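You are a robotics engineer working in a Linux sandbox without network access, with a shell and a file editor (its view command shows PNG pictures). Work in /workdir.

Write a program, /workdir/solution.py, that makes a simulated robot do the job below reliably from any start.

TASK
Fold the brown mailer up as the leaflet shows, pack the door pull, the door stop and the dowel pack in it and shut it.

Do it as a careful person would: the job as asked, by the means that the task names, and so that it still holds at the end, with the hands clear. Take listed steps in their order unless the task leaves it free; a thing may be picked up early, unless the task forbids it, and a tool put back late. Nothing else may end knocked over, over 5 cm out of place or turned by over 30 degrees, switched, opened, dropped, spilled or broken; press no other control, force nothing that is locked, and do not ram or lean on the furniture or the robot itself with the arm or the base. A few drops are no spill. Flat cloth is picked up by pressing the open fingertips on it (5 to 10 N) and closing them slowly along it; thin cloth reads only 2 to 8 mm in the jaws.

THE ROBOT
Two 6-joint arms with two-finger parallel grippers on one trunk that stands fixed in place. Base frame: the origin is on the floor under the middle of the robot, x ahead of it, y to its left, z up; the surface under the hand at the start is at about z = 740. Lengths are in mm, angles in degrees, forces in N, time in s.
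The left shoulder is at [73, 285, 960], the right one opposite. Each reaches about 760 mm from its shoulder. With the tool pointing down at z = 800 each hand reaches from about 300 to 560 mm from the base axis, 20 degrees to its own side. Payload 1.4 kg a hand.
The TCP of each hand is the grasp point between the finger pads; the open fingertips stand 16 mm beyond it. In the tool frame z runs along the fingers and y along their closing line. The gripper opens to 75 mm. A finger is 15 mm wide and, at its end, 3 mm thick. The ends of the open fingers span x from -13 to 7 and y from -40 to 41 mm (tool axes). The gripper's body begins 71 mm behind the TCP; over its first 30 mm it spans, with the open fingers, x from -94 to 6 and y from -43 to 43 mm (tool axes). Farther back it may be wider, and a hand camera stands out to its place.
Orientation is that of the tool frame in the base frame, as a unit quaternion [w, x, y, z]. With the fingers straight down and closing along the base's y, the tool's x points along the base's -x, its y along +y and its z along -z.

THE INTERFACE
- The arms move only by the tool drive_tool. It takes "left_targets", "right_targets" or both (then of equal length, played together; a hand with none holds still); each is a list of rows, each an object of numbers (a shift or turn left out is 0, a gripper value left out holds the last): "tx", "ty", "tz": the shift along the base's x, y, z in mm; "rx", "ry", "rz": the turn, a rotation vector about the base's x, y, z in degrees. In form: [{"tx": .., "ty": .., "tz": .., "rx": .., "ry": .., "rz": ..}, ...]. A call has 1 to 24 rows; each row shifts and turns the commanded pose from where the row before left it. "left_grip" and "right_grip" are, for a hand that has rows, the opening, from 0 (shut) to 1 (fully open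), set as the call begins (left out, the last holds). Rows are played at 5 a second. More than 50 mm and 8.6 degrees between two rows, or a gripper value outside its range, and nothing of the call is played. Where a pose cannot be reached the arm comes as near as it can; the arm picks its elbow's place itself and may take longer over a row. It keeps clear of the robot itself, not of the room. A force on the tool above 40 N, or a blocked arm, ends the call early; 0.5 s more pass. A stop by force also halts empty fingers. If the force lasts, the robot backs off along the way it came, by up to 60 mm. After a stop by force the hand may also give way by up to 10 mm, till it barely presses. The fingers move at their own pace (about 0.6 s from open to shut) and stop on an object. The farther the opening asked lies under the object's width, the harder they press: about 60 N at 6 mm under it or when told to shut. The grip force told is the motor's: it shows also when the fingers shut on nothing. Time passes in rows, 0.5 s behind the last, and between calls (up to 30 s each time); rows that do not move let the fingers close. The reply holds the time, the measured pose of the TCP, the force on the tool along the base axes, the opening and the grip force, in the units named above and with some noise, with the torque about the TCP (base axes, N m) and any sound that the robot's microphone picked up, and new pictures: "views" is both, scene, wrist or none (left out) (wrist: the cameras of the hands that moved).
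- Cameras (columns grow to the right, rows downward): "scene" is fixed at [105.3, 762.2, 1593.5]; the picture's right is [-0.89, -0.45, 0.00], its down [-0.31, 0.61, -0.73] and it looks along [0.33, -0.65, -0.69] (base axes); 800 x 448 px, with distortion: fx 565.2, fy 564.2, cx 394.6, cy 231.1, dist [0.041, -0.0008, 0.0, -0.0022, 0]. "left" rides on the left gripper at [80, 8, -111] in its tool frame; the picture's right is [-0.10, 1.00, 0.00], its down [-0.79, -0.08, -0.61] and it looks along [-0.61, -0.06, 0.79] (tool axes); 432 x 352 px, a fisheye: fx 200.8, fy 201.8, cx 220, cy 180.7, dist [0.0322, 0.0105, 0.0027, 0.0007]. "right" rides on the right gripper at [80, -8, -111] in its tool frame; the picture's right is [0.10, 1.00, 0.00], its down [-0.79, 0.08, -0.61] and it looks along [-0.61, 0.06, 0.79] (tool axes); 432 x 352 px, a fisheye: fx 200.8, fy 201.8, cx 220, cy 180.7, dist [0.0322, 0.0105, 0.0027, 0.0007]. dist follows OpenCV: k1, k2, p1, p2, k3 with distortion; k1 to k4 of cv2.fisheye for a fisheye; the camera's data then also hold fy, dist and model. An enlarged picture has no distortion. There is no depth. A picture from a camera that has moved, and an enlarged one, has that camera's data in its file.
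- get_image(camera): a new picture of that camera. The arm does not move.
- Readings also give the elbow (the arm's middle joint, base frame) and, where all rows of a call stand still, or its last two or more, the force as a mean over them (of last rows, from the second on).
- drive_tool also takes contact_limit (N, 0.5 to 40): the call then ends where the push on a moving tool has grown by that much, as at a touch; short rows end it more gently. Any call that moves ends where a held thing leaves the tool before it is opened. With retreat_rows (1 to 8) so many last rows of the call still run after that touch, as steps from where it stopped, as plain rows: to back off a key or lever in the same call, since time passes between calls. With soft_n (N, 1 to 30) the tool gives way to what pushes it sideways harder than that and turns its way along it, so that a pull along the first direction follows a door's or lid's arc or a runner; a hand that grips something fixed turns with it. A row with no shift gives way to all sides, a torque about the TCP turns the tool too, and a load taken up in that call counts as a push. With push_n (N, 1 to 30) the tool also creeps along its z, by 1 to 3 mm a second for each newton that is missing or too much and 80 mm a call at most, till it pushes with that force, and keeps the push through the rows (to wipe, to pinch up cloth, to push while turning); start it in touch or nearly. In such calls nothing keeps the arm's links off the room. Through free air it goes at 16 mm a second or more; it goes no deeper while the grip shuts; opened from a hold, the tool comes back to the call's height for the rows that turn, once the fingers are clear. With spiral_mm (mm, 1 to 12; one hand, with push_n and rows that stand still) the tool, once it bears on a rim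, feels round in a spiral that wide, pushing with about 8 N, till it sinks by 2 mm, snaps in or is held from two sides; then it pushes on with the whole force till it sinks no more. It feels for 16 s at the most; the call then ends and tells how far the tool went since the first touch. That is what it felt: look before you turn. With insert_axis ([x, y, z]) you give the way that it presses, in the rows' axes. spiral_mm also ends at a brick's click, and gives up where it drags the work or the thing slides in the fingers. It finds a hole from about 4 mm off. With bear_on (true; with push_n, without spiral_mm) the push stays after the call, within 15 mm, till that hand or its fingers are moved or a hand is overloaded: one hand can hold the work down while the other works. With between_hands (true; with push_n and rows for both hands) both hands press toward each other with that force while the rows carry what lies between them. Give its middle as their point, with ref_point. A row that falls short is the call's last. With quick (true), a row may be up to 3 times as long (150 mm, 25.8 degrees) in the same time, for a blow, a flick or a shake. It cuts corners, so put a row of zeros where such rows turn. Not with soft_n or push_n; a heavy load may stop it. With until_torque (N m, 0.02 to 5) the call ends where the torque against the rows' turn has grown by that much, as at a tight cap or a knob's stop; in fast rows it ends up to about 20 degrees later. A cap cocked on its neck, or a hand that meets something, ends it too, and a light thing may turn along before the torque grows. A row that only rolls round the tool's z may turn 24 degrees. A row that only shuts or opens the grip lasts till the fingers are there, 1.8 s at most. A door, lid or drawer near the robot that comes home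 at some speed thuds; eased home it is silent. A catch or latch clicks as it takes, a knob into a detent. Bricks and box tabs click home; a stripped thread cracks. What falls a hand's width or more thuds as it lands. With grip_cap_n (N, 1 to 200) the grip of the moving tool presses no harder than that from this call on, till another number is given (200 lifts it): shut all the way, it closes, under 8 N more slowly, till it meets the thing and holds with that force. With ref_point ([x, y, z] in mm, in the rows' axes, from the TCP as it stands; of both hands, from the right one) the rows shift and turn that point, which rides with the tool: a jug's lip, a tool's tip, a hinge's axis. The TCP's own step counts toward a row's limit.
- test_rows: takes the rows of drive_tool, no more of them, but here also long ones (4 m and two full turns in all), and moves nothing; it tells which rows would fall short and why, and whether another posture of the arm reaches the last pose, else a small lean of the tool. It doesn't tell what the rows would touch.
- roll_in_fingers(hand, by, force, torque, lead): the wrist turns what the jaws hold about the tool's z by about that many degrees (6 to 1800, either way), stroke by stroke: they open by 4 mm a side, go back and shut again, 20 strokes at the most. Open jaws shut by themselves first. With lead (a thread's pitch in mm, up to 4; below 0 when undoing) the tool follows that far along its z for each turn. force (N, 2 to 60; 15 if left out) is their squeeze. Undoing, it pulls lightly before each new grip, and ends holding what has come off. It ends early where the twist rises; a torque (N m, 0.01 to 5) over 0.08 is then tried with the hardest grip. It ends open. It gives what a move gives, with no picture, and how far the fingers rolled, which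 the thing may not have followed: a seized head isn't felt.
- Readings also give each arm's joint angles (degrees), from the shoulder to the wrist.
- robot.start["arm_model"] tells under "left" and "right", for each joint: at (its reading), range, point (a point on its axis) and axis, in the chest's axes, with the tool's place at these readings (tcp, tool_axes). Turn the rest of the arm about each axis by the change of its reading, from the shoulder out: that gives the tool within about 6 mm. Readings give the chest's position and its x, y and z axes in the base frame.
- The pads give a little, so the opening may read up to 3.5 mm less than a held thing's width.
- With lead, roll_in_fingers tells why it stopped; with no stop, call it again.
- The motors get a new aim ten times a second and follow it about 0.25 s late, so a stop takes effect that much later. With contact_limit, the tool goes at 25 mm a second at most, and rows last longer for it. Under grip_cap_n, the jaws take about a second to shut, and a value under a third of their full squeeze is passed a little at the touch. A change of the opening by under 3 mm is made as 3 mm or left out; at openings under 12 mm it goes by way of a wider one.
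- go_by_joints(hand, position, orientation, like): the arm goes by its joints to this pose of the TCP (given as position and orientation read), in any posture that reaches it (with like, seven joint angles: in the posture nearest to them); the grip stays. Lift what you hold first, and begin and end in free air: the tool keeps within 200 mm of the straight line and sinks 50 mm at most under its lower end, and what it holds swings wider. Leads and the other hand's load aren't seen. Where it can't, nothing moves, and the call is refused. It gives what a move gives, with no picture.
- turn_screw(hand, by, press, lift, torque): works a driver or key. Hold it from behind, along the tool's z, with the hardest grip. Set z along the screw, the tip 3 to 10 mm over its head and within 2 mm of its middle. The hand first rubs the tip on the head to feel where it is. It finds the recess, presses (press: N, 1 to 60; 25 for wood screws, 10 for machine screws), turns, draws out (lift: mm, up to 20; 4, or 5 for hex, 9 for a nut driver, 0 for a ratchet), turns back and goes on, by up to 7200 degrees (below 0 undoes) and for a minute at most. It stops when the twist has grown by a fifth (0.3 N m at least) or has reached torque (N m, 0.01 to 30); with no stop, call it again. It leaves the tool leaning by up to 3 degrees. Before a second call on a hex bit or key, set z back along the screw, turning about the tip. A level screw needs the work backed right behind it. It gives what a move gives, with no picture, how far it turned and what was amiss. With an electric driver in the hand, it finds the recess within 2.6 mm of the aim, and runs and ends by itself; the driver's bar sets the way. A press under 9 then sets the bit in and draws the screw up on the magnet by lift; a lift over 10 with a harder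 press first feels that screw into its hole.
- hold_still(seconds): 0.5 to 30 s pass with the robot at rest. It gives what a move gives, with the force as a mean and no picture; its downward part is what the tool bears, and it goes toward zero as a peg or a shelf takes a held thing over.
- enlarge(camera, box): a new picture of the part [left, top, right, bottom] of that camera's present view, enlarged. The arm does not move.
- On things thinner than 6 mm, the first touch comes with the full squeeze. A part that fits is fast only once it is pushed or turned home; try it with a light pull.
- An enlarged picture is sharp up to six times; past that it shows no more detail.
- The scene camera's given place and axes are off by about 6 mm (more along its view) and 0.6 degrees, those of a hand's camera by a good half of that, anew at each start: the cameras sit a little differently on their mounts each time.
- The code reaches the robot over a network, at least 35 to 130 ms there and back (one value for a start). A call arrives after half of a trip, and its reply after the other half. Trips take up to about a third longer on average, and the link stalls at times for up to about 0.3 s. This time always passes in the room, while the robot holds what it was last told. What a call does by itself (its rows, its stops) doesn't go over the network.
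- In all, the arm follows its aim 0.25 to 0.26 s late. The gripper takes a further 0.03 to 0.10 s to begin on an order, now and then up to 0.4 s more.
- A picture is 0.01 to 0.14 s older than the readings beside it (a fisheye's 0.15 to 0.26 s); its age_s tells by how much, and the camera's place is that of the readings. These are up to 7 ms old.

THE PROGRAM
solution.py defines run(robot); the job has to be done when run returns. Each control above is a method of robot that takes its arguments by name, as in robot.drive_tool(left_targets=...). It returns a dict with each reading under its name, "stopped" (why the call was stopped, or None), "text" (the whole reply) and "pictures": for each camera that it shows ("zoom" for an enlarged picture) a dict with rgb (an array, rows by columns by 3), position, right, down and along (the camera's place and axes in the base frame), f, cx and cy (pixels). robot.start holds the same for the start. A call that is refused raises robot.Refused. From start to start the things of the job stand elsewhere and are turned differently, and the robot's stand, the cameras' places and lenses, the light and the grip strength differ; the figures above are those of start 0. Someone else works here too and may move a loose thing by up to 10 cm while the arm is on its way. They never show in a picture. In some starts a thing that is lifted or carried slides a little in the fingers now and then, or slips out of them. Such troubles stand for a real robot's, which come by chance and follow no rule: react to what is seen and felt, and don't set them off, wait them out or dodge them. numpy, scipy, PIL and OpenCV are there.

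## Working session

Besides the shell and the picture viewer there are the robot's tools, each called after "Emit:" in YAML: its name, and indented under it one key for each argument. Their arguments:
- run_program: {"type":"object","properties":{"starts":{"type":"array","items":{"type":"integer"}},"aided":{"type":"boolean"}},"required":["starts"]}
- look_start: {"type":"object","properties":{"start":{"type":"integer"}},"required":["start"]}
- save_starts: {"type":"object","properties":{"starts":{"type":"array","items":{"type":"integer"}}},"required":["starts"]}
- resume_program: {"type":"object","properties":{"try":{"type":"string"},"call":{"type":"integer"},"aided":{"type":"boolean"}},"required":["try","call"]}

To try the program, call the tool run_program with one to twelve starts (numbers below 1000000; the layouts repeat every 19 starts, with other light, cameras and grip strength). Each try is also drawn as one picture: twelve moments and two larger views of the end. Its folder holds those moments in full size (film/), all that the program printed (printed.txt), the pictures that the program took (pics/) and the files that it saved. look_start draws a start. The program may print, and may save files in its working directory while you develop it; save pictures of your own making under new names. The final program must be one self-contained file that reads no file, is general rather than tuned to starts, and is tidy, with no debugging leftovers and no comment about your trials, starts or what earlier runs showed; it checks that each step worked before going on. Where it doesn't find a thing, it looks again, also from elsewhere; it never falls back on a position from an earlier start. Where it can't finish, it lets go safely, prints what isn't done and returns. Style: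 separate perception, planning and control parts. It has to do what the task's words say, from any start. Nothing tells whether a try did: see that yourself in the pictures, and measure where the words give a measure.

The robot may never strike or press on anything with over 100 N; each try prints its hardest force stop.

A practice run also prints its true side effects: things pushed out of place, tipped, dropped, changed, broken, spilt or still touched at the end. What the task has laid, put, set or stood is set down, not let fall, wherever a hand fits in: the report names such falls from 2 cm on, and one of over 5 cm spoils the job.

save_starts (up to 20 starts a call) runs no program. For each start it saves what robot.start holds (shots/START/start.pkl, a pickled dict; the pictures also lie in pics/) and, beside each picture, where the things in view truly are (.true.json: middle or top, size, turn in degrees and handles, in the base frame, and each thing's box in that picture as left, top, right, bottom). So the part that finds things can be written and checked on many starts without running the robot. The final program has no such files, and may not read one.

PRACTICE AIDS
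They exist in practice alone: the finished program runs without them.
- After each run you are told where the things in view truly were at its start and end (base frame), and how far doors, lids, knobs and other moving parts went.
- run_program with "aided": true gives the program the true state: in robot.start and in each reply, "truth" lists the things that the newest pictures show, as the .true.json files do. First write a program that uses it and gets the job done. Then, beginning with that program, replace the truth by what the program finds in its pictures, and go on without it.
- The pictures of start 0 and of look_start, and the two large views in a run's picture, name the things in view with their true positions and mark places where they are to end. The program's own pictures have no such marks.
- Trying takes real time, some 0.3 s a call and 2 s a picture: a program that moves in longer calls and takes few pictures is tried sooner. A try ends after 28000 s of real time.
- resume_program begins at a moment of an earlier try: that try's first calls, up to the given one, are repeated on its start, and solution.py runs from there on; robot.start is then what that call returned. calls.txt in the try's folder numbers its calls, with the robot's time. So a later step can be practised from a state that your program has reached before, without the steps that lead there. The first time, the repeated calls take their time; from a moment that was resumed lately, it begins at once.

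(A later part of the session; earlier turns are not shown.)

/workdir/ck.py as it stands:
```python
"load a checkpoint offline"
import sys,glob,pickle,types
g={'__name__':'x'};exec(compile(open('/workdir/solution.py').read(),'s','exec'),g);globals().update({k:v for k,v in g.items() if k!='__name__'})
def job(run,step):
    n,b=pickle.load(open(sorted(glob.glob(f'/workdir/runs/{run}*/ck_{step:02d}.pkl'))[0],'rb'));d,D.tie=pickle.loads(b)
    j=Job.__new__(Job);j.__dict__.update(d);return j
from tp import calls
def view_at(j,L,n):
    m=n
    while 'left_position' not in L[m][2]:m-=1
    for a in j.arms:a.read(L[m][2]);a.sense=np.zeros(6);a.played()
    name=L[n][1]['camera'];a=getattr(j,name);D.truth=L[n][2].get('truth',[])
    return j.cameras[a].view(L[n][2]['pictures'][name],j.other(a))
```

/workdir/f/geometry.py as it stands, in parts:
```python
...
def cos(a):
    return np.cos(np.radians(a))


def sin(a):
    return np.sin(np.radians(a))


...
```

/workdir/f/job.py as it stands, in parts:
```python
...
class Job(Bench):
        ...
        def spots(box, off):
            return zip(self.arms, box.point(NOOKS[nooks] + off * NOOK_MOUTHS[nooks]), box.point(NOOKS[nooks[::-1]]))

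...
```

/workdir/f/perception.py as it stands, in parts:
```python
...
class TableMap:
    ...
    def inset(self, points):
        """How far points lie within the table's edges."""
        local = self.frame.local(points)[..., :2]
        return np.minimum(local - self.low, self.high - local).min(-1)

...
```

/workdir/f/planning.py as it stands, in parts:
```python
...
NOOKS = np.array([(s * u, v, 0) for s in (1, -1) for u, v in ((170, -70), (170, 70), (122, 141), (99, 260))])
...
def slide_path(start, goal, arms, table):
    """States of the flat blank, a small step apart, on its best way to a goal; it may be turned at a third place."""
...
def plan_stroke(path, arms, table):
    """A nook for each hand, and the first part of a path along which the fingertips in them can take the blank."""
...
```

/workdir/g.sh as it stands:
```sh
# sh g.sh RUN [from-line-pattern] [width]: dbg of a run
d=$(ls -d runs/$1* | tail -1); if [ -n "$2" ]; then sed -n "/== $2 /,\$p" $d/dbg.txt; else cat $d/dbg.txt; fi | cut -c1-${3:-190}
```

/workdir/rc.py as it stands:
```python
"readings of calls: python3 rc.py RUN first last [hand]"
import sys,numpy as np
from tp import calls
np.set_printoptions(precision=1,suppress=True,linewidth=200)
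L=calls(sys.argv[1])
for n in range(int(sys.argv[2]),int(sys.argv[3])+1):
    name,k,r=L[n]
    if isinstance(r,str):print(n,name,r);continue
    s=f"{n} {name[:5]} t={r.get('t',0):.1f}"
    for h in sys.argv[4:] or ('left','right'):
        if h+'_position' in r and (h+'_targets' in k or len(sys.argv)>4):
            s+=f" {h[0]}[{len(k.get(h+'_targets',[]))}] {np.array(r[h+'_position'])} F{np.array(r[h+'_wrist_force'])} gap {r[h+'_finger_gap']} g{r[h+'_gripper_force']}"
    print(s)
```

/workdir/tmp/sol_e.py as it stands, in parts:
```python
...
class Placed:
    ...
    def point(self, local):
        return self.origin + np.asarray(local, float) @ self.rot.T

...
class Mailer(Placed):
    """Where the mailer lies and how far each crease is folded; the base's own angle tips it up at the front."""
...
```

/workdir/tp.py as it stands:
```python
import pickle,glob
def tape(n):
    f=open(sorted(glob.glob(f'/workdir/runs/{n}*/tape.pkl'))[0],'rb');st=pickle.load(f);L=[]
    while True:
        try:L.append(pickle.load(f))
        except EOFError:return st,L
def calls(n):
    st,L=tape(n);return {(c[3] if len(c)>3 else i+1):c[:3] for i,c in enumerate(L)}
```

View /workdir/tmp/m1.png

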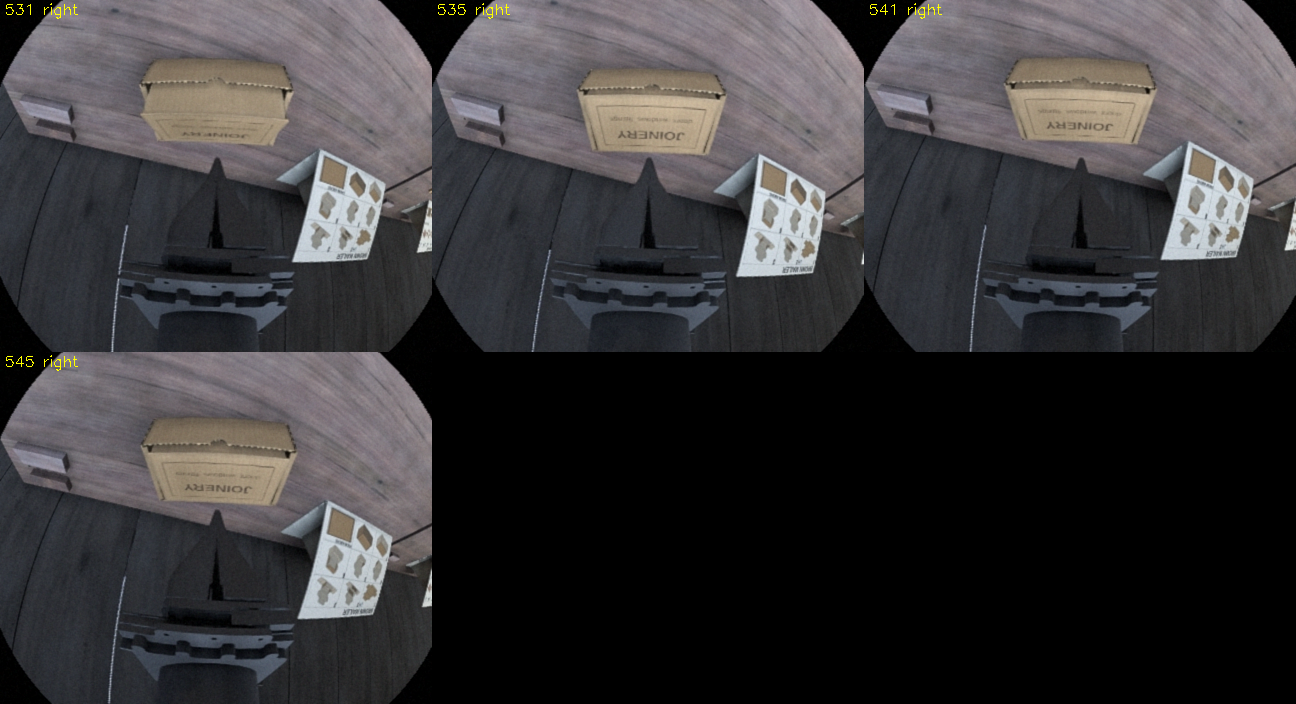

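View /workdir/tmp/m.png

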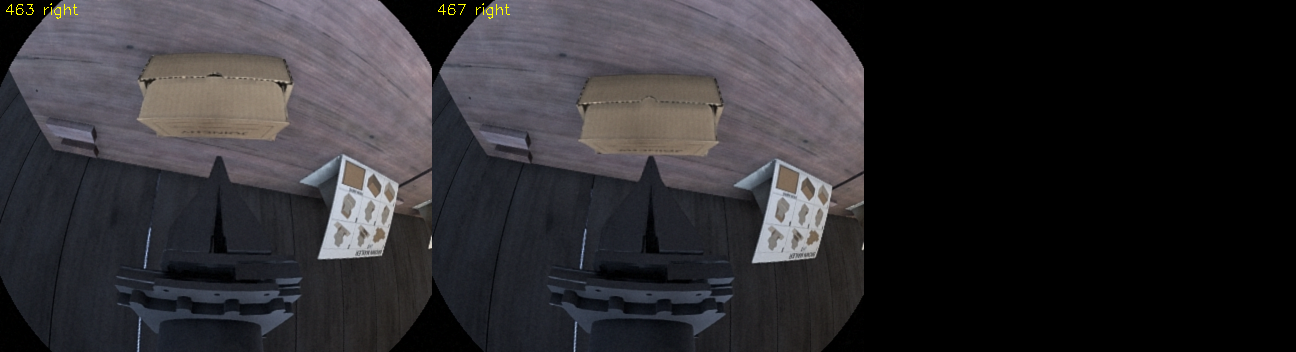

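```bash
cd /workdir; cat > t_w.py <<'E'
import sys,numpy as np
from tp import calls
L=calls(sys.argv[1])
for n in range(int(sys.argv[2]),max(L if isinstance(L,dict) else [len(L)-1])+1):
    name,k,r=L[n]
    if isinstance(r,str) or not r.get('truth'):continue
    T={t['name']:t for t in r['truth']}
    b=T.get('brown mailer')
    if not b:continue
    a=np.radians(b['yaw']);R=np.array([[np.cos(a),np.sin(a)],[-np.sin(a),np.cos(a)]])
    s=f"{n} {name[:5]} {list(r.get('pictures',{}))} box {b['centre']} {b['yaw']} t{b['tilt']} "
    for w in ('door pull','door stop','dowel pack'):
        if w in T:s+=f" {w[-4:]} {np.round(R@(np.array(T[w]['centre'][:2])-b['centre'][:2]))} z{T[w]['centre'][2]-b['centre'][2]:.0f}"
    s+=' '+' '.join(f"{k[13:]}={T[k]['now']:.0f}" for k in T if k.endswith(('lid','tuck flap')))
    print(s)
E
python3 t_w.py 091_start19 452; python3 t_w.py 091_start32 401; python3 rc.py 091_start32 418 466 | cut -c1-200
```

```text
454 get_i ['right'] box [446.0, 33.0, 741.0] -89.0 t0  pull [ -1. -30.] z10 stop [35.  2.] z10 pack [-45.  33.] z10 tuck flap=-0 lid=-1
455 drive [] box [446.0, 33.0, 741.0] -89.0 t0  pull [ -1. -30.] z10 stop [35.  2.] z10 pack [-45.  33.] z10 tuck flap=-0 lid=-1
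456 get_i ['scene'] box [446.0, 33.0, 741.0] -89.0 t0  pull [ -1. -30.] z10 stop [35.  2.] z10 pack [-45.  33.] z10 tuck flap=-0 lid=-1
457 drive [] box [446.0, 33.0, 741.0] -89.0 t0  pull [ -1. -30.] z10 stop [35.  2.] z10 pack [-45.  33.] z10 tuck flap=-0 lid=-1
458 drive [] box [446.0, 33.0, 741.0] -89.0 t0  pull [ -1. -30.] z10 stop [35.  2.] z10 pack [-45.  33.] z10 tuck flap=-0 lid=-1
459 drive [] box [446.0, 33.0, 741.0] -89.0 t0  pull [ -1. -30.] z10 stop [35.  2.] z10 pack [-45.  33.] z10 
460 drive [] box [446.0, 33.0, 741.0] -89.0 t0  pull [ -1. -30.] z10 stop [35.  2.] z10 pack [-45.  33.] z10 
461 drive [] box [446.0, 33.0, 741.0] -89.0 t0  pull [ -1. -30.] z10 stop [35.  2.] z10 pack [-45.  33.] z10 tuck flap=-0 lid=-1
462 get_i ['right'] box [446.0, 33.0, 741.0] -89.0 t0  pull [ -1. -30.] z10 stop [35.  2.] z10 pack [-45.  33.] z10 tuck flap=-0 lid=-1
463 drive [] box [446.0, 33.0, 741.0] -89.0 t0  pull [ -1. -30.] z10 stop [35.  2.] z10 pack [-45.  33.] z10 tuck flap=-0 lid=-1
464 get_i ['scene'] box [446.0, 33.0, 741.0] -89.0 t0  pull [ -1. -30.] z10 stop [35.  2.] z10 pack [-45.  33.] z10 tuck flap=-0 lid=-1
465 drive [] box [446.0, 33.0, 741.0] -89.0 t0  pull [ -1. -30.] z10 stop [35.  2.] z10 pack [-45.  33.] z10 tuck flap=-0 lid=-1
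466 drive [] box [446.0, 33.0, 741.0] -89.0 t0  pull [ -1. -30.] z10 stop [35.  2.] z10 pack [-45.  33.] z10 tuck flap=-0 lid=-1
467 drive [] box [446.0, 33.0, 741.0] -89.0 t0  pull [ -1. -30.] z10 stop [35.  2.] z10 pack [-45.  33.] z10 
468 drive [] box [446.0, 33.0, 741.0] -89.0 t0  pull [ -1. -30.] z10 stop [35.  2.] z10 pack [-45.  33.] z10 tuck flap=-0 lid=-1
469 get_i ['right'] box [446.0, 33.0, 741.0] -89.0 t0  pull [ -1. -30.] z10 stop [35.  2.] z10 pack [-45.  33.] z10 tuck flap=-0 lid=-1
470 drive [] box [446.0, 33.0, 741.0] -89.0 t0  pull [ -1. -30.] z10 stop [35.  2.] z10 pack [-45.  33.] z10 tuck flap=-0 lid=-1
471 drive [] box [446.0, 33.0, 741.0] -89.0 t0  pull [ -1. -30.] z10 stop [35.  2.] z10 pack [-45.  33.] z10 tuck flap=-0 lid=-1
472 hold_ [] box [446.0, 33.0, 741.0] -89.0 t0  pull [ -1. -30.] z10 stop [35.  2.] z10 pack [-45.  33.] z10 tuck flap=-0 lid=-1
473 get_i ['left'] box [446.0, 33.0, 741.0] -89.0 t0  pull [ -1. -30.] z10 stop [35.  2.] z10 pack [-45.  33.] z10 tuck flap=-0 lid=-1
474 drive [] box [446.0, 33.0, 741.0] -89.0 t0  pull [ -1. -30.] z10 stop [35.  2.] z10 pack [-45.  33.] z10 lid=-1 tuck flap=-0
475 drive [] box [447.0, 33.0, 742.0] -90.0 t0  pull [ -0. -30.] z10 stop [35.  3.] z10 pack [-46.  32.] z9 lid=-0 tuck flap=-0
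476 drive [] box [449.0, 31.0, 744.0] -89.0 t2  pull [ -1. -29.] z11 stop [35.  2.] z10 pack [-45.  33.] z8 lid=2 tuck flap=-0
477 drive [] box [454.0, 33.0, 742.0] -90.0 t0  pull [ -1. -31.] z9 stop [35.  1.] z10 pack [-46.  32.] z9 lid=39 tuck flap=-0
478 drive [] box [518.0, 46.0, 742.0] -83.0 t1  pull [ -2. -45.] z9 stop [34. -9.] z10 pack [-47.  31.] z10 lid=39 tuck flap=-0
479 drive [] box [518.0, 46.0, 742.0] -83.0 t1  pull [ -2. -45.] z9 stop [34. -9.] z10 pack [-47.  31.] z10 lid=39 tuck flap=-0
480 drive [] box [518.0, 46.0, 742.0] -83.0 t1  pull [ -2. -45.] z9 stop [34. -9.] z10 pack [-47.  31.] z10 lid=39 tuck flap=-0
481 drive [] box [518.0, 46.0, 742.0] -83.0 t1  pull [ -2. -45.] z9 stop [34. -9.] z10 pack [-47.  31.] z10 lid=39 tuck flap=-0
482 drive [] box [518.0, 46.0, 742.0] -83.0 t1  pull [ -1. -44.] z9 stop [34. -9.] z10 pack [-47.  31.] z10 lid=39 tuck flap=-0
483 drive [] box [518.0, 47.0, 742.0] -83.0 t1  pull [ -1. -44.] z9 stop [35. -9.] z10 pack [-47.  31.] z10 tuck flap=-0 lid=39
484 get_i ['right'] box [518.0, 47.0, 742.0] -83.0 t1  pull [ -1. -44.] z9 stop [35. -9.] z10 pack [-47.  31.] z10 tuck flap=-0 lid=39
485 drive [] box [518.0, 47.0, 742.0] -82.0 t1  pull [ -2. -44.] z9 stop [ 35. -10.] z10 pack [-46.  32.] z10 tuck flap=-0 lid=39
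486 drive [] box [518.0, 47.0, 742.0] -82.0 t1  pull [ -2. -44.] z9 stop [34. -9.] z10 pack [-46.  33.] z10 tuck flap=3 lid=39
487 drive [] box [518.0, 47.0, 742.0] -82.0 t0  pull [ -2. -44.] z9 stop [35. -9.] z10 pack [-46.  33.] z9 tuck flap=3 lid=40
488 drive [] box [518.0, 46.0, 742.0] -83.0 t0  pull [ -1. -44.] z9 stop [34. -9.] z10 pack [-48.  31.] z9 tuck flap=3 lid=40
489 drive [] box [518.0, 46.0, 742.0] -83.0 t0  pull [ -2. -45.] z9 stop [34. -9.] z10 pack [-47.  31.] z9 tuck flap=3 lid=40
490 drive [] box [517.0, 48.0, 741.0] -82.0 t0  pull [ -1. -45.] z10 stop [ 35. -10.] z10 pack [-46.  32.] z10 tuck flap=5 lid=57
491 drive [] box [584.0, -141.0, 742.0] -64.0 t0  pull [ -1. -45.] z9 stop [ 35. -10.] z10 pack [-46.  31.] z9 tuck flap=5 lid=74
492 drive [] box [584.0, -141.0, 742.0] -64.0 t0  pull [ -1. -45.] z9 stop [ 35. -10.] z10 pack [-46.  30.] z9 tuck flap=5 lid=75
493 drive [] box [584.0, -141.0, 741.0] -64.0 t0  pull [ -1. -45.] z10 stop [ 35. -10.] z10 pack [-46.  30.] z10 tuck flap=4 lid=75
494 drive [] box [584.0, -141.0, 741.0] -64.0 t0  pull [ -1. -45.] z10 stop [ 35. -10.] z10 pack [-46.  30.] z10 tuck flap=4 lid=75
495 drive [] box [584.0, -141.0, 741.0] -64.0 t0  pull [ -1. -45.] z10 stop [ 35. -10.] z10 pack [-46.  30.] z10 tuck flap=4 lid=75
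496 drive [] box [584.0, -141.0, 741.0] -64.0 t0  pull [ -1. -45.] z10 stop [ 35. -10.] z10 pack [-46.  30.] z10 tuck flap=4 lid=75
497 drive [] box [584.0, -141.0, 741.0] -64.0 t0  pull [ -1. -45.] z10 stop [ 35. -10.] z10 pack [-46.  30.] z10 tuck flap=4 lid=75
498 drive [] box [584.0, -142.0, 741.0] -64.0 t0  pull [ -2. -45.] z10 stop [ 34. -10.] z10 pack [-47.  31.] z10 tuck flap=4 lid=75
499 drive [] box [584.0, -142.0, 741.0] -64.0 t0  pull [ -2. -45.] z10 stop [ 35. -10.] z10 pack [-47.  31.] z10 tuck flap=4 lid=75
500 drive [] box [584.0, -142.0, 741.0] -64.0 t0  pull [ -1. -45.] z10 stop [ 35. -10.] z10 pack [-47.  32.] z10 tuck flap=4 lid=75
501 drive [] box [584.0, -142.0, 742.0] -64.0 t1  pull [ -1. -45.] z9 stop [ 35. -10.] z10 pack [-46.  31.] z10 tuck flap=3 lid=75
502 drive [] box [585.0, -144.0, 741.0] -64.0 t0  pull [ -1. -45.] z10 stop [ 35. -10.] z10 pack [-46.  31.] z10 tuck flap=3 lid=75
503 drive [] box [586.0, -144.0, 741.0] -64.0 t0  pull [ -1. -46.] z10 stop [ 35. -11.] z10 pack [-46.  30.] z10 lid=77 tuck flap=1
504 drive [] box [584.0, -142.0, 741.0] -64.0 t0  pull [ -1. -45.] z10 stop [ 35. -11.] z10 pack [-46.  31.] z10 lid=75 tuck flap=3
505 drive [] box [585.0, -141.0, 741.0] -65.0 t0  pull [ -1. -46.] z10 stop [ 35. -12.] z10 pack [-47.  30.] z10 lid=69 tuck flap=9
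506 drive [] box [584.0, -141.0, 743.0] -65.0 t1  pull [ -1. -46.] z10 stop [ 34. -12.] z10 pack [-46.  30.] z11 lid=65 tuck flap=15
507 drive [] box [583.0, -140.0, 744.0] -65.0 t2  pull [ -1. -46.] z10 stop [ 35. -12.] z10 pack [-46.  30.] z11 lid=62 tuck flap=25
508 drive [] box [583.0, -140.0, 744.0] -65.0 t1  pull [ -0. -45.] z9 stop [ 36. -11.] z9 pack [-45.  31.] z11 lid=60 tuck flap=35
509 drive [] box [582.0, -145.0, 742.0] -65.0 t1  pull [ -1. -46.] z10 stop [ 34. -12.] z10 pack [-46.  30.] z10 lid=53 tuck flap=50
510 drive [] box [582.0, -145.0, 742.0] -65.0 t0  pull [ -0. -45.] z10 stop [ 35. -12.] z10 pack [-46.  31.] z10 lid=52 tuck flap=60
511 drive [] box [581.0, -151.0, 741.0] -65.0 t0  pull [ -1. -46.] z10 stop [ 35. -12.] z10 pack [-46.  30.] z10 lid=52 tuck flap=71
512 drive [] box [580.0, -150.0, 741.0] -66.0 t0  pull [ -1. -46.] z10 stop [ 35. -11.] z10 pack [-47.  31.] z10 lid=51 tuck flap=81
513 drive [] box [580.0, -150.0, 741.0] -66.0 t0  pull [ -0. -45.] z10 stop [ 35. -11.] z10 pack [-47.  31.] z10 lid=51 tuck flap=86
514 drive [] box [580.0, -150.0, 741.0] -66.0 t0  pull [ -0. -45.] z10 stop [ 35. -11.] z10 pack [-46.  32.] z10 lid=51 tuck flap=92
515 drive [] box [581.0, -151.0, 741.0] -66.0 t0  pull [ -2. -45.] z10 stop [ 35. -12.] z10 pack [-47.  31.] z10 lid=51 tuck flap=98
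516 drive [] box [581.0, -151.0, 742.0] -66.0 t0  pull [ -2. -45.] z9 stop [ 35. -12.] z10 pack [-47.  31.] z9 lid=50 tuck flap=102
517 drive [] box [581.0, -151.0, 741.0] -66.0 t0  pull [ -2. -45.] z10 stop [ 35. -12.] z10 pack [-46.  32.] z10 lid=49 tuck flap=106
518 drive [] box [581.0, -151.0, 742.0] -67.0 t0  pull [ -1. -45.] z9 stop [ 35. -12.] z10 pack [-47.  31.] z9 lid=50 tuck flap=107
519 drive [] box [583.0, -150.0, 741.0] -68.0 t0  pull [ -1. -45.] z10 stop [ 35. -12.] z10 pack [-46.  30.] z10 lid=53 tuck flap=109
520 drive [] box [584.0, -149.0, 741.0] -69.0 t0  pull [ -0. -46.] z10 stop [ 35. -12.] z10 pack [-47.  31.] z10 lid=56 tuck flap=109
521 drive [] box [584.0, -148.0, 741.0] -69.0 t0  pull [ -0. -46.] z10 stop [ 35. -12.] z10 pack [-47.  31.] z10 lid=60 tuck flap=109
522 drive [] box [584.0, -148.0, 741.0] -69.0 t0  pull [ -0. -45.] z10 stop [ 35. -11.] z10 pack [-46.  31.] z10 lid=63 tuck flap=109
523 drive [] box [585.0, -148.0, 741.0] -69.0 t0  pull [ -0. -46.] z10 stop [ 36. -13.] z10 pack [-46.  30.] z10 lid=66 tuck flap=109
524 drive [] box [583.0, -148.0, 742.0] -69.0 t0  pull [ -0. -45.] z9 stop [ 36. -12.] z10 pack [-46.  31.] z9 lid=67 tuck flap=101
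525 drive [] box [584.0, -148.0, 741.0] -69.0 t0  pull [ -0. -46.] z10 stop [ 36. -13.] z10 pack [-46.  31.] z10 lid=67 tuck flap=102
526 drive [] box [582.0, -147.0, 741.0] -69.0 t0  pull [ -0. -45.] z10 stop [ 36. -12.] z10 pack [-46.  31.] z10 lid=67 tuck flap=102
527 drive [] box [582.0, -147.0, 741.0] -69.0 t0  pull [ -0. -45.] z10 stop [ 36. -12.] z10 pack [-46.  31.] z10 lid=67 tuck flap=102
528 drive [] box [582.0, -147.0, 741.0] -69.0 t0  pull [ -0. -45.] z10 stop [ 36. -12.] z10 pack [-46.  31.] z10 lid=67 tuck flap=102
529 drive [] box [582.0, -147.0, 741.0] -69.0 t0  pull [ -0. -45.] z10 stop [ 36. -12.] z10 pack [-46.  31.] z10 lid=67 tuck flap=102
530 drive [] box [582.0, -147.0, 741.0] -69.0 t0  pull [ -0. -45.] z10 stop [ 36. -12.] z10 pack [-46.  31.] z10 tuck flap=102 lid=67
531 get_i ['right'] box [582.0, -147.0, 741.0] -69.0 t0  pull [ -0. -45.] z10 stop [ 36. -12.] z10 pack [-46.  31.] z10 tuck flap=102 lid=67
532 drive [] box [610.0, -137.0, 741.0] -69.0 t0  pull [ -0. -45.] z10 stop [ 37. -12.] z10 pack [-47.  33.] z10 tuck flap=94 lid=85
533 drive [] box [610.0, -137.0, 741.0] -69.0 t0  pull [ -0. -45.] z10 stop [ 37. -12.] z10 pack [-47.  34.] z10 tuck flap=94 lid=85
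534 drive [] box [610.0, -137.0, 741.0] -69.0 t0  pull [ -0. -45.] z10 stop [ 37. -12.] z10 pack [-47.  34.] z10 lid=85 tuck flap=94
535 get_i ['right'] box [610.0, -137.0, 741.0] -69.0 t0  pull [ -0. -45.] z10 stop [ 37. -12.] z10 pack [-47.  34.] z10 lid=85 tuck flap=94
536 get_i ['scene'] box [610.0, -137.0, 741.0] -69.0 t0  pull [ -0. -45.] z10 stop [ 37. -12.] z10 pack [-47.  34.] z10 lid=85 tuck flap=94
537 drive [] box [610.0, -137.0, 741.0] -69.0 t0  pull [ -0. -45.] z10 stop [ 37. -12.] z10 pack [-47.  34.] z10 lid=85 tuck flap=94
538 drive [] box [610.0, -137.0, 741.0] -69.0 t0  pull [ -0. -45.] z10 stop [ 37. -12.] z10 pack [-47.  34.] z10 lid=85 tuck flap=94
539 drive [] box [610.0, -137.0, 741.0] -69.0 t0  pull [ -0. -45.] z10 stop [ 37. -12.] z10 pack [-47.  34.] z10 tuck flap=94
540 drive [] box [610.0, -137.0, 741.0] -69.0 t0  pull [ -0. -45.] z10 stop [ 37. -12.] z10 pack [-47.  34.] z10 lid=85 tuck flap=94
541 get_i ['right'] box [610.0, -137.0, 741.0] -69.0 t0  pull [ -0. -45.] z10 stop [ 37. -12.] z10 pack [-47.  34.] z10 lid=85 tuck flap=94
542 drive [] box [610.0, -137.0, 741.0] -69.0 t0  pull [ -0. -45.] z10 stop [ 37. -12.] z10 pack [-47.  34.] z10 tuck flap=93 lid=86
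543 drive [] box [610.0, -137.0, 741.0] -69.0 t0  pull [ -0. -45.] z10 stop [ 37. -12.] z10 pack [-47.  34.] z10 lid=86 tuck flap=93
544 drive [] box [610.0, -137.0, 741.0] -69.0 t0  pull [ -0. -45.] z10 stop [ 37. -12.] z10 pack [-47.  34.] z10 tuck flap=93 lid=86
545 get_i ['right'] box [610.0, -137.0, 741.0] -69.0 t0  pull [ -0. -45.] z10 stop [ 37. -12.] z10 pack [-47.  34.] z10 tuck flap=93 lid=86
546 get_i ['scene'] box [610.0, -137.0, 741.0] -69.0 t0  pull [ -0. -45.] z10 stop [ 37. -12.] z10 pack [-47.  34.] z10 tuck flap=93 lid=86
547 drive [] box [610.0, -137.0, 741.0] -69.0 t0  pull [ -0. -45.] z10 stop [ 37. -12.] z10 pack [-47.  34.] z10 tuck flap=93 lid=86
548 drive [] box [610.0, -137.0, 741.0] -69.0 t0  pull [ -0. -45.] z10 stop [ 37. -12.] z10 pack [-47.  34.] z10 tuck flap=93 lid=86
549 drive [] box [610.0, -137.0, 741.0] -69.0 t0  pull [ -0. -45.] z10 stop [ 37. -12.] z10 pack [-47.  34.] z10 tuck flap=93
401 get_i ['scene'] box [440.0, 23.0, 741.0] -87.0 t0  pull [ -8. -32.] z10 stop [32.  1.] z10 pack [-44.  34.] z10 lid=0 tuck flap=-0
402 drive [] box [440.0, 23.0, 741.0] -87.0 t0  pull [ -8. -32.] z10 stop [32.  1.] z10 pack [-44.  34.] z10 tuck flap=-0 lid=0
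403 get_i ['right'] box [440.0, 23.0, 741.0] -87.0 t0  pull [ -8. -32.] z10 stop [32.  1.] z10 pack [-44.  34.] z10 tuck flap=-0 lid=0
404 drive [] box [440.0, 23.0, 741.0] -87.0 t0  pull [ -8. -32.] z10 stop [32.  1.] z10 pack [-44.  34.] z10 tuck flap=-0 lid=0
405 drive [] box [440.0, 23.0, 741.0] -87.0 t0  pull [ -8. -32.] z10 stop [32.  1.] z10 pack [-44.  34.] z10 tuck flap=-0 lid=0
406 hold_ [] box [440.0, 23.0, 741.0] -87.0 t0  pull [ -8. -32.] z10 stop [32.  1.] z10 pack [-44.  34.] z10 tuck flap=-0 lid=0
407 get_i ['left'] box [440.0, 23.0, 741.0] -87.0 t0  pull [ -8. -32.] z10 stop [32.  1.] z10 pack [-44.  34.] z10 tuck flap=-0 lid=0
408 drive [] box [440.0, 23.0, 741.0] -87.0 t0  pull [ -8. -32.] z10 stop [32.  1.] z10 pack [-44.  34.] z10 lid=0 tuck flap=-0
409 drive [] box [440.0, 24.0, 742.0] -87.0 t0  pull [ -7. -33.] z9 stop [33.  0.] z10 pack [-43.  34.] z9 lid=0 tuck flap=-0
410 drive [] box [439.0, 25.0, 742.0] -87.0 t0  pull [ -8. -33.] z9 stop [33.  0.] z10 pack [-44.  34.] z9 lid=0 tuck flap=-0
411 drive [] box [443.0, 25.0, 742.0] -86.0 t0  pull [ -7. -36.] z9 stop [33. -0.] z10 pack [-44.  35.] z9 lid=38 tuck flap=-0
412 drive [] box [523.0, 19.0, 741.0] -85.0 t0  pull [ -7. -36.] z10 stop [34. -1.] z10 pack [-43.  36.] z10 lid=39 tuck flap=-0
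413 drive [] box [523.0, 19.0, 741.0] -85.0 t0  pull [ -7. -36.] z10 stop [34. -1.] z10 pack [-43.  36.] z10 lid=39 tuck flap=-0
414 drive [] box [524.0, 19.0, 741.0] -85.0 t0  pull [ -7. -37.] z10 stop [34. -2.] z10 pack [-43.  35.] z10 lid=39 tuck flap=-0
415 drive [] box [524.0, 19.0, 741.0] -85.0 t0  pull [ -7. -37.] z10 stop [34. -2.] z10 pack [-43.  35.] z10 lid=39 tuck flap=-0
416 drive [] box [524.0, 19.0, 742.0] -85.0 t0  pull [ -6. -37.] z9 stop [34. -2.] z10 pack [-43.  35.] z9 lid=39 tuck flap=-0
417 drive [] box [524.0, 19.0, 742.0] -85.0 t0  pull [ -6. -37.] z9 stop [34. -2.] z10 pack [-42.  35.] z9 tuck flap=-0 lid=39
418 get_i ['right'] box [524.0, 19.0, 742.0] -85.0 t0  pull [ -6. -37.] z9 stop [34. -2.] z10 pack [-42.  35.] z9 tuck flap=-0 lid=39
419 drive [] box [524.0, 19.0, 742.0] -85.0 t0  pull [ -6. -37.] z9 stop [34. -2.] z10 pack [-42.  35.] z9 tuck flap=-0 lid=39
420 drive [] box [524.0, 19.0, 741.0] -85.0 t0  pull [ -6. -37.] z10 stop [34. -2.] z10 pack [-42.  35.] z10 tuck flap=-1 lid=39
421 drive [] box [524.0, 19.0, 741.0] -85.0 t0  pull [ -6. -37.] z10 stop [34. -2.] z10 pack [-42.  35.] z10 tuck flap=-1 lid=39
422 drive [] box [524.0, 19.0, 741.0] -85.0 t0  pull [ -6. -37.] z10 stop [34. -2.] z10 pack [-42.  35.] z10 tuck flap=-1 lid=39
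423 drive [] box [523.0, 18.0, 741.0] -85.0 t0  pull [ -7. -36.] z10 stop [33. -1.] z10 pack [-43.  36.] z10 tuck flap=-0 lid=38
424 drive [] box [524.0, 20.0, 741.0] -86.0 t0  pull [ -7. -37.] z10 stop [34. -0.] z10 pack [-44.  35.] z10 tuck flap=5 lid=57
425 drive [] box [585.0, -171.0, 742.0] -68.0 t0  pull [ -7. -38.] z9 stop [35. -2.] z10 pack [-43.  35.] z9 tuck flap=5 lid=74
426 drive [] box [585.0, -171.0, 741.0] -68.0 t0  pull [ -6. -39.] z10 stop [35. -2.] z10 pack [-43.  33.] z10 tuck flap=5 lid=74
427 drive [] box [585.0, -171.0, 741.0] -68.0 t0  pull [ -6. -39.] z10 stop [35. -2.] z10 pack [-43.  33.] z10 tuck flap=5 lid=74
428 drive [] box [585.0, -171.0, 741.0] -68.0 t0  pull [ -6. -39.] z10 stop [35. -2.] z10 pack [-43.  33.] z10 tuck flap=5 lid=74
429 drive [] box [585.0, -172.0, 741.0] -68.0 t0  pull [ -7. -38.] z10 stop [34. -2.] z10 pack [-44.  34.] z10 tuck flap=5 lid=74
430 drive [] box [585.0, -172.0, 741.0] -68.0 t0  pull [ -7. -38.] z10 stop [34. -2.] z10 pack [-44.  34.] z10 tuck flap=4 lid=74
431 drive [] box [585.0, -172.0, 741.0] -68.0 t0  pull [ -7. -38.] z10 stop [34. -2.] z10 pack [-44.  34.] z10 tuck flap=4 lid=74
432 drive [] box [585.0, -172.0, 741.0] -68.0 t0  pull [ -7. -38.] z10 stop [34. -2.] z10 pack [-44.  34.] z10 tuck flap=4 lid=74
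433 drive [] box [585.0, -172.0, 742.0] -68.0 t0  pull [ -6. -39.] z9 stop [35. -2.] z10 pack [-43.  35.] z9 tuck flap=4 lid=74
434 drive [] box [590.0, -176.0, 742.0] -68.0 t0  pull [ -6. -40.] z9 stop [34. -3.] z9 pack [-43.  33.] z9 tuck flap=4 lid=75
435 drive [] box [590.0, -177.0, 741.0] -68.0 t0  pull [ -6. -39.] z10 stop [34. -3.] z10 pack [-44.  34.] z10 lid=76 tuck flap=3
436 drive [] box [589.0, -176.0, 741.0] -68.0 t0  pull [ -7. -39.] z10 stop [34. -3.] z10 pack [-44.  34.] z10 lid=76 tuck flap=2
437 drive [] box [589.0, -174.0, 741.0] -69.0 t0  pull [ -5. -39.] z10 stop [35. -3.] z10 pack [-42.  35.] z10 lid=72 tuck flap=6
438 drive [] box [590.0, -174.0, 743.0] -69.0 t1  pull [ -7. -39.] z9 stop [34. -2.] z9 pack [-42.  35.] z10 lid=66 tuck flap=14
439 drive [] box [591.0, -174.0, 744.0] -69.0 t1  pull [ -7. -39.] z10 stop [34. -3.] z9 pack [-42.  35.] z10 lid=65 tuck flap=22
440 drive [] box [591.0, -174.0, 743.0] -69.0 t1  pull [ -7. -39.] z10 stop [34. -3.] z9 pack [-43.  34.] z10 lid=58 tuck flap=36
441 drive [] box [590.0, -174.0, 743.0] -69.0 t1  pull [ -6. -38.] z9 stop [34. -2.] z9 pack [-42.  35.] z10 lid=57 tuck flap=44
442 drive [] box [589.0, -175.0, 742.0] -68.0 t0  pull [ -6. -39.] z9 stop [34. -3.] z10 pack [-42.  34.] z9 lid=52 tuck flap=60
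443 drive [] box [589.0, -179.0, 742.0] -68.0 t0  pull [ -6. -39.] z10 stop [34. -3.] z10 pack [-43.  35.] z10 lid=51 tuck flap=71
444 drive [] box [588.0, -179.0, 742.0] -68.0 t0  pull [ -6. -40.] z9 stop [34. -3.] z9 pack [-43.  35.] z9 lid=50 tuck flap=82
445 drive [] box [587.0, -179.0, 741.0] -68.0 t0  pull [ -6. -40.] z10 stop [34. -3.] z10 pack [-42.  34.] z10 lid=50 tuck flap=88
446 drive [] box [582.0, -181.0, 742.0] -69.0 t0  pull [ -7. -39.] z9 stop [34. -2.] z10 pack [-44.  34.] z9 lid=47 tuck flap=96
447 drive [] box [581.0, -182.0, 741.0] -69.0 t0  pull [ -5. -39.] z10 stop [34. -2.] z10 pack [-42.  35.] z10 lid=46 tuck flap=102
448 drive [] box [581.0, -182.0, 741.0] -69.0 t0  pull [ -5. -39.] z10 stop [34. -2.] z10 pack [-42.  35.] z10 lid=46 tuck flap=106
449 drive [] box [581.0, -182.0, 741.0] -69.0 t0  pull [ -5. -39.] z10 stop [35. -3.] z10 pack [-42.  35.] z10 lid=46 tuck flap=108
450 drive [] box [580.0, -184.0, 742.0] -71.0 t0  pull [ -5. -39.] z9 stop [35. -4.] z10 pack [-42.  34.] z9 lid=47 tuck flap=109
451 drive [] box [580.0, -184.0, 742.0] -72.0 t1  pull [ -6. -39.] z9 stop [34. -4.] z10 pack [-43.  34.] z10 lid=49 tuck flap=110
452 drive [] box [581.0, -184.0, 744.0] -73.0 t2  pull [ -6. -39.] z8 stop [35. -3.] z9 pack [-43.  33.] z10 lid=51 tuck flap=110
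453 drive [] box [581.0, -184.0, 744.0] -72.0 t2  pull [ -6. -39.] z8 stop [34. -4.] z10 pack [-43.  35.] z10 lid=55 tuck flap=110
454 drive [] box [582.0, -183.0, 743.0] -72.0 t1  pull [ -6. -40.] z8 stop [34. -4.] z10 pack [-43.  34.] z10 lid=59 tuck flap=110
455 drive [] box [581.0, -184.0, 742.0] -73.0 t0  pull [ -6. -39.] z10 stop [35. -2.] z10 pack [-43.  34.] z10 lid=64 tuck flap=110
456 drive [] box [579.0, -185.0, 741.0] -72.0 t0  pull [ -6. -39.] z10 stop [34. -3.] z10 pack [-44.  34.] z10 lid=59 tuck flap=106
457 drive [] box [580.0, -185.0, 741.0] -72.0 t0  pull [ -7. -40.] z10 stop [34. -4.] z10 pack [-44.  34.] z10 lid=60 tuck flap=105
458 drive [] box [578.0, -184.0, 741.0] -73.0 t0  pull [ -6. -40.] z10 stop [35. -3.] z10 pack [-44.  34.] z10 lid=60 tuck flap=105
459 drive [] box [578.0, -184.0, 741.0] -73.0 t0  pull [ -6. -40.] z10 stop [35. -3.] z10 pack [-44.  34.] z10 lid=60 tuck flap=105
460 drive [] box [578.0, -184.0, 741.0] -73.0 t0  pull [ -6. -40.] z10 stop [35. -3.] z10 pack [-44.  34.] z10 lid=60 tuck flap=105
461 drive [] box [578.0, -184.0, 741.0] -73.0 t0  pull [ -6. -40.] z10 stop [35. -3.] z10 pack [-44.  34.] z10 lid=60 tuck flap=105
462 drive [] box [578.0, -184.0, 741.0] -73.0 t0  pull [ -6. -40.] z10 stop [35. -3.] z10 pack [-44.  34.] z10 tuck flap=105 lid=60
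463 get_i ['right'] box [578.0, -184.0, 741.0] -73.0 t0  pull [ -6. -40.] z10 stop [35. -3.] z10 pack [-44.  34.] z10 tuck flap=105 lid=60
464 drive [] box [603.0, -175.0, 741.0] -72.0 t0  pull [ -6. -43.] z10 stop [35. -7.] z10 pack [-44.  31.] z10 tuck flap=102 lid=65
465 drive [] box [603.0, -175.0, 741.0] -72.0 t0  pull [ -6. -43.] z10 stop [35. -7.] z10 pack [-44.  31.] z10 tuck flap=102 lid=65
466 drive [] box [603.0, -175.0, 741.0] -72.0 t0  pull [ -6. -43.] z10 stop [35. -7.] z10 pack [-44.  31.] z10 tuck flap=102 lid=65
467 get_i ['right'] box [603.0, -175.0, 741.0] -72.0 t0  pull [ -6. -43.] z10 stop [35. -7.] z10 pack [-44.  31.] z10 tuck flap=102 lid=65
468 get_i ['scene'] box [603.0, -175.0, 741.0] -72.0 t0  pull [ -6. -43.] z10 stop [35. -7.] z10 pack [-44.  31.] z10 tuck flap=102 lid=65
469 drive [] box [603.0, -175.0, 741.0] -72.0 t0  pull [ -6. -43.] z10 stop [35. -7.] z10 pack [-44.  31.] z10 tuck flap=102 lid=65
470 drive [] box [603.0, -175.0, 741.0] -72.0 t0  pull [ -6. -43.] z10 stop [35. -7.] z10 pack [-44.  31.] z10 tuck flap=102 lid=65
471 drive [] box [603.0, -175.0, 741.0] -72.0 t0  pull [ -6. -43.] z10 stop [35. -7.] z10 pack [-44.  31.] z10 tuck flap=102
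418 get_i t=0.0
419 drive t=1035.1 r[5] [474.1 -30.2 959.9] F[-3.5 -1.2 -1.3] gap 34.4 g0.0
420 drive t=1038.7 r[6] [475.8 -29.3 962.2] F[-3.2 -1.6 -0.7] gap 2.4 g23.9
421 drive t=1039.7 l[2] [474.1 112.8 850.5] F[-2.5  1.1  2. ] gap 2.2 g30.0
422 drive t=1041.2 l[3] [474.7 110.4 850.6] F[-1.8  0.9  1.4] gap 22.4 g0.0
423 drive t=1043.6 l[9] [419.  175.5 907.9] F[ 1.2  0.1 -0.3] gap 22.4 g0.1
424 drive t=1046.4 r[11] [431.4 -28.8 914.5] F[ 0.9 -0.8  3.3] gap 2.4 g23.9
425 drive t=1051.7 r[23] [ 494.8 -258.4  860.1] F[-1.1  0.9  2.5] gap 2.4 g24.3
426 drive t=1057.2 l[24] [456.7 -75.9 886.3] F[-2.6  0.7  0.9] gap 30.4 g0.2
427 drive t=1059.2 l[7] [449.2 -70.  848.2] F[ 1.4 -1.2 -2. ] gap 30.4 g0.1
428 drive t=1060.4 l[3] [453.4 -69.6 852.8] F[-1.3  0.2 -0.5] gap 30.4 g0.1
429 drive t=1062.5 l[7] [ 454.  -119.2  855.9] F[-3.1  1.6  2.2] gap 30.4 g0.1
430 drive t=1065.1 l[6] [ 454.4 -119.5  854.4] F[-1.   0.3  1.5] gap 2.0 g33.6
431 drive t=1066.1 r[2] [ 495.1 -259.6  859.4] F[-0.9  1.8  2.8] gap 2.4 g23.8
432 drive t=1067.6 r[3] [ 494.  -259.7  854.9] F[-0.2  0.3  0.9] gap 22.4 g0.0
433 drive t=1068.6 r[2] [ 472.1 -291.9  863.6] F[ 0.7  0.4 -2.4] gap 22.4 g0.1
434 drive t=1074.1 l[24] [ 458.7 -124.3  853. ] F[-2.5  1.2  2.3] gap 2.0 g33.7 r[24] [ 580.9 -277.   898.1] F[-3.5  1.1  0.2] gap 0.0 g23.3
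435 drive t=1078.6 l[19] [ 458.8 -125.   851.1] F[-1.9  1.4  2. ] gap 2.0 g34.4 r[19] [ 595.6 -154.5  844.1] F[-0.1  0.7  4.3] gap 0.0 g24.0
436 drive t=1080.0 l[4] [ 459.8 -120.7  851.5] F[ 2.2 -2.2 -3.5] gap 2.0 g34.2 r[4] [ 594.4 -153.6  843.8] F[-3.7 -2.   2.5] gap 0.0 g23.8
437 drive t=1081.4 l[4] [ 464.4 -117.3  860.4] F[ 1.8 -1.9 -4.5] gap 2.2 g34.5 r[4] [ 596.4 -152.2  847.2] F[-2.9 -1.1  3.8] gap 0.0 g24.7
438 drive t=1082.9 l[4] [ 470.8 -115.   875.9] F[ 0.2 -1.8 -4.8] gap 2.2 g35.2 r[4] [ 601.1 -150.8  853.4] F[-4.5 -0.7  3.3] gap 0.0 g23.3
439 drive t=1084.3 l[4] [ 473.  -115.4  874.4] F[ 0.5 -2.7 -5.5] gap 2.2 g35.7 r[4] [ 602.8 -150.3  854.8] F[-3.  -1.2  3.6] gap 0.0 g24.1
440 drive t=1085.8 l[4] [ 478.8 -112.5  878.6] F[-0.1 -2.  -4.4] gap 2.2 g35.3 r[4] [ 605.1 -150.1  858.4] F[-2.2 -0.2  3.5] gap 0.0 g23.8
441 drive t=1087.2 l[4] [ 481.2 -111.2  875.8] F[-0.4 -1.9 -5.7] gap 2.2 g35.8 r[4] [ 605.8 -149.8  859. ] F[-1.9 -0.3  2.4] gap 0.0 g23.8
442 drive t=1088.6 l[4] [ 487.7 -109.5  875.6] F[ 0.3 -1.7 -4.5] gap 2.2 g35.1 r[4] [ 607.7 -149.2  860.1] F[-2.6 -0.8  2.9] gap 0.0 g24.0
443 drive t=1090.0 l[4] [ 490.8 -112.2  870.9] F[ 2.1 -1.  -4.8] gap 2.2 g34.4 r[4] [ 607.4 -149.4  859.9] F[-3.1 -0.5  3.1] gap 0.0 g23.5
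444 drive t=1091.5 l[4] [ 495.2 -109.1  866.2] F[ 1.1 -2.3 -4.8] gap 2.2 g34.2 r[4] [ 606.9 -149.4  859.8] F[-3.1 -1.4  2.5] gap 0.0 g23.8
445 drive t=1092.9 l[4] [ 497.5 -108.3  864.2] F[ 0.8 -2.4 -4.7] gap 2.2 g34.7 r[4] [ 606.5 -149.7  859.8] F[-3.2 -0.7  2.5] gap 0.0 g24.0
446 drive t=1094.4 l[4] [ 499.7 -106.2  865.9] F[ 1.9 -2.  -4.3] gap 2.0 g34.0 r[4] [ 605.7 -149.4  858.8] F[-3.8 -1.   1.8] gap 0.0 g23.6
447 drive t=1095.8 l[4] [ 504.  -105.6  865.1] F[ 1.1 -2.  -5. ] gap 2.0 g34.2 r[4] [ 605.7 -149.7  859. ] F[ 0.7 -0.2  2.6] gap 0.0 g24.0
448 drive t=1097.2 l[4] [ 506.2 -104.5  864.1] F[ 0.9 -1.8 -3.1] gap 2.0 g33.7 r[4] [ 605.7 -149.4  859. ] F[0.2 0.1 2.8] gap 0.0 g23.8
449 drive t=1098.7 l[4] [ 507.5 -103.9  863.3] F[ 1.4 -2.3 -3.1] gap 2.2 g34.3 r[4] [ 605.6 -149.2  859. ] F[-0.9  0.1  1.8] gap 0.0 g24.1
450 drive t=1100.1 l[4] [ 508.1 -104.   860.9] F[ 0.8 -2.8 -4. ] gap 2.2 g35.0 r[4] [ 604.  -149.7  858.3] F[-0.8  0.3  2. ] gap 0.0 g24.1
451 drive t=1101.5 l[4] [ 508.  -102.1  858.1] F[ 1.9 -2.1 -5.1] gap 2.2 g35.5 r[4] [ 603.3 -149.9  858.5] F[-2.6 -1.3  2. ] gap 0.0 g23.4
452 drive t=1103.0 l[4] [ 506.7 -102.8  854.2] F[ 0.2 -1.5 -4.1] gap 2.4 g35.2 r[4] [ 606.3 -149.7  857.5] F[6.5 2.6 3.1] gap 0.0 g23.7
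453 drive t=1104.4 l[4] [ 504.2 -102.9  845.4] F[-0.8 -0.3 -0.3] gap 2.4 g35.5 r[4] [ 604.6 -149.5  856. ] F[6.2 1.3 3.2] gap 0.0 g23.4
454 drive t=1105.8 l[4] [ 503.9 -103.6  837. ] F[-1.2  0.9  0.3] gap 2.2 g35.7 r[4] [ 602.5 -149.9  853.9] F[4.3 0.5 2.3] gap 0.0 g23.6
455 drive t=1107.3 l[4] [ 503.9 -102.9  828.1] F[ 0.1 -1.2 -1.1] gap 2.2 g35.6 r[4] [ 601.4 -150.6  850.9] F[6.  1.3 3. ] gap 0.0 g24.0
456 drive t=1109.5 l[8] [ 497.7 -106.1  835.4] F[-3.3  2.5  1.3] gap 2.0 g34.2 r[8] [ 602.4 -150.1  851.6] F[6.2 1.8 2.5] gap 0.0 g24.0
457 drive t=1111.1 l[4] [ 495.9 -107.   835.3] F[-3.   2.3  2.2] gap 12.0 g0.0
458 drive t=1113.0 l[6] [485.1 -67.2 836.5] F[ 2.7 -1.7 -1.7] gap 12.0 g0.0
459 drive t=1114.6 r[5] [ 582.  -170.6  905.1] F[3.9 1.5 1.4] gap 0.0 g23.7
460 drive t=1120.1 l[24] [302.2 471.3 955. ] F[-1.  -1.3 -2.5] gap 12.0 g0.0
461 drive t=1121.5 l[4] [246.5 474.1 976.6] F[ 0.5 -0.1 -1.6] gap 12.0 g0.1
462 drive t=1124.2 r[10] [ 477.2 -200.3  987.2] F[4.2 0.8 0.9] gap 0.0 g23.8
463 get_i t=0.0
464 drive t=1129.9 r[21] [ 516.  -203.8  818.1] F[-1.4  0.4  0.1] gap 0.0 g23.7
465 drive t=1132.3 r[9] [ 540.6 -199.5  903.7] F[-1.   0.1 -0.9] gap 0.0 g24.1
466 drive t=1134.8 r[9] [ 470.9 -206.6  975.3] F[3.5 0.8 1.2] gap 0.0 g23.9
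```

```bash
cd /workdir; sh g.sh 091_start21 | grep -A3 -E 'spots|SETBACK' | head -24 | cut -c1-330; python3 rc.py 091_start21 142 144 | cut -c1-200;  python3 rc.py 091_start21 160 162 | cut -c1-200; cat > t_s.py <<'E'
from ck import *
j=job('091_start21',5);g=j.layout.spots['walls']
b=Mailer(353,-150,-68)
path=slide_path(b,g,j.arms,j.table);print([(round(p.x),round(p.y),round(p.yaw)) for p in path[::3]])
nooks,p=plan_stroke(path,j.arms,j.table);print(nooks,len(p),NOOKS[nooks])
for q in p[::4]:
    print(*[q.point(NOOKS[n])[:2] for n in nooks],[round(j.table.inset(q.point(NOOKS[n]))) for n in nooks])
E
python3 t_s.py
```

```text
[70] spots walls(385,-85,-130) handover(522,0,-86) tuck(582,-180,-70) Lbe(380,-30,-62) Lside(440,-20,-92) Rbe(395,0,-106) Rside(440,20,-82) table [ 114.  -703.3] [822.4 603.2] {'door pull': 
[70] == 2 move the door pull out of the way  t=151 cpu=17
[72] ware door pull 465 334 106 lie 0 d [-1.6  5.1] -0.4
[72] transfer left door pull cost 11 end -1 tilt 18 lean 8 put 0 to 395 456 -5
--
[144] SETBACK a move was cut short ['slide_blank:2241', 'stroke:2262', 'go:1205', 'play:1222']
[144]  l tip [-134.8  136.7    1.1] err [0. 0. 0.] [0. 0. 0.] gap 0.0
[144]  r tip [137.2  71.    1.6] err [0. 0. 0.] [0. 0. 0.] gap 0.0
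[145]  TRUE 312 -144 -79.7 tilt 0 
--
[162] SETBACK a move was cut short ['slide_blank:2241', 'stroke:2262', 'go:1205', 'play:1222']
[162]  l tip [-130.5  142.     1.2] err [0. 0. 0.] [0. 0. 0.] gap 0.0
[162]  r tip [135.8 119.2   1.3] err [0. 0. 0.] [0. 0. 0.] gap 0.0
[163]  TRUE 298 -140 -83.7 tilt 0 
--
[180] SETBACK a move was cut short ['slide_blank:2241', 'stroke:2262', 'go:1205', 'play:1222']
[180]  l tip [-130.6  141.7    1.2] err [0. 0. 0.] [0. 0. 0.] gap 0.0
[180]  r tip [132.5 132.3   1.2] err [0. 0. 0.] [0. 0. 0.] gap 0.0
[181]  TRUE 291 -138 -84.7 tilt 0 
--
[198] SETBACK a move was cut short ['slide_blank:2241', 'stroke:2262', 'go:1205', 'play:1222']
[198]  l tip [-133.5  143.2    1. ] err [0. 0. 0.] [0. 0. 0.] gap 0.0
[198]  r tip [131.5 139.2   1.1] err [0. 0. 0.] [0. 0. 0.] gap 0.0
[199]  TRUE 290 -138 -84.7 tilt 0 
142 drive t=347.3 l[12] [432.2  27.6 759.8] F[-1.   1.3  8.7] gap 0.0 g44.1 r[12] [ 543.1 -222.   757.7] F[-1.3  0.5  7.3] gap 0.0 g21.9
143 drive t=348.7 l[4] [432.7  22.3 760.7] F[-4.2  6.4  5.1] gap 0.0 g43.4 r[4] [ 538.8 -208.4  759.3] F[ 4.2 -3.4  4.8] gap 0.0 g22.1
144 drive t=353.1 l[24] [435.2  22.9 759.5] F[-0.8  0.6  4.9] gap 0.0 g44.0 r[24] [ 475.5 -246.1  758. ] F[-2.2 -0.1  0.9] gap 0.0 g21.6
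160 drive t=389.9 l[12] [425.4  11.7 760.4] F[-0.3  0.3  8.9] gap 0.0 g43.8 r[12] [ 480.8 -255.   756.1] F[0.  1.2 6.3] gap 0.0 g22.0
161 drive t=391.3 l[4] [425.6   7.  761.1] F[-3.5  7.4  5.1] gap 0.0 g43.8 r[4] [ 477.9 -238.3  757.6] F[ 3.7 -3.6  2.9] gap 0.0 g22.6
162 drive t=395.2 l[22] [431.4   5.8 759.6] F[ 1.  -2.4  3.7] gap 0.0 g44.0 r[22] [ 454.8 -252.9  757.6] F[-1.3 -1.2  2.6] gap 0.0 g22.5
[(353, -150, -68), (354, -142, -75), (356, -134, -83), (358, -126, -90), (362, -118, -98), (366, -110, -105), (371, -102, -113), (376, -94, -120), (383, -87, -128)]
[np.int64(6), np.int64(2)] 26 [[-122  141    0]
 [ 122  141    0]]
[438.   15.9] [ 529.4 -210.3] [324, 291]
[466.8   9.3] [ 517.9 -229.3] [353, 303]
[493.6  -1.4] [ 502.8 -245.3] [329, 317]
[517.8 -15.9] [ 484.8 -257.7] [304, 335]
[538.7 -33.7] [ 464.6 -266.2] [283, 353]
[555.9 -54.1] [ 442.8 -270.3] [266, 331]
[568.9 -76.4] [ 420.3 -269.9] [253, 309]
```

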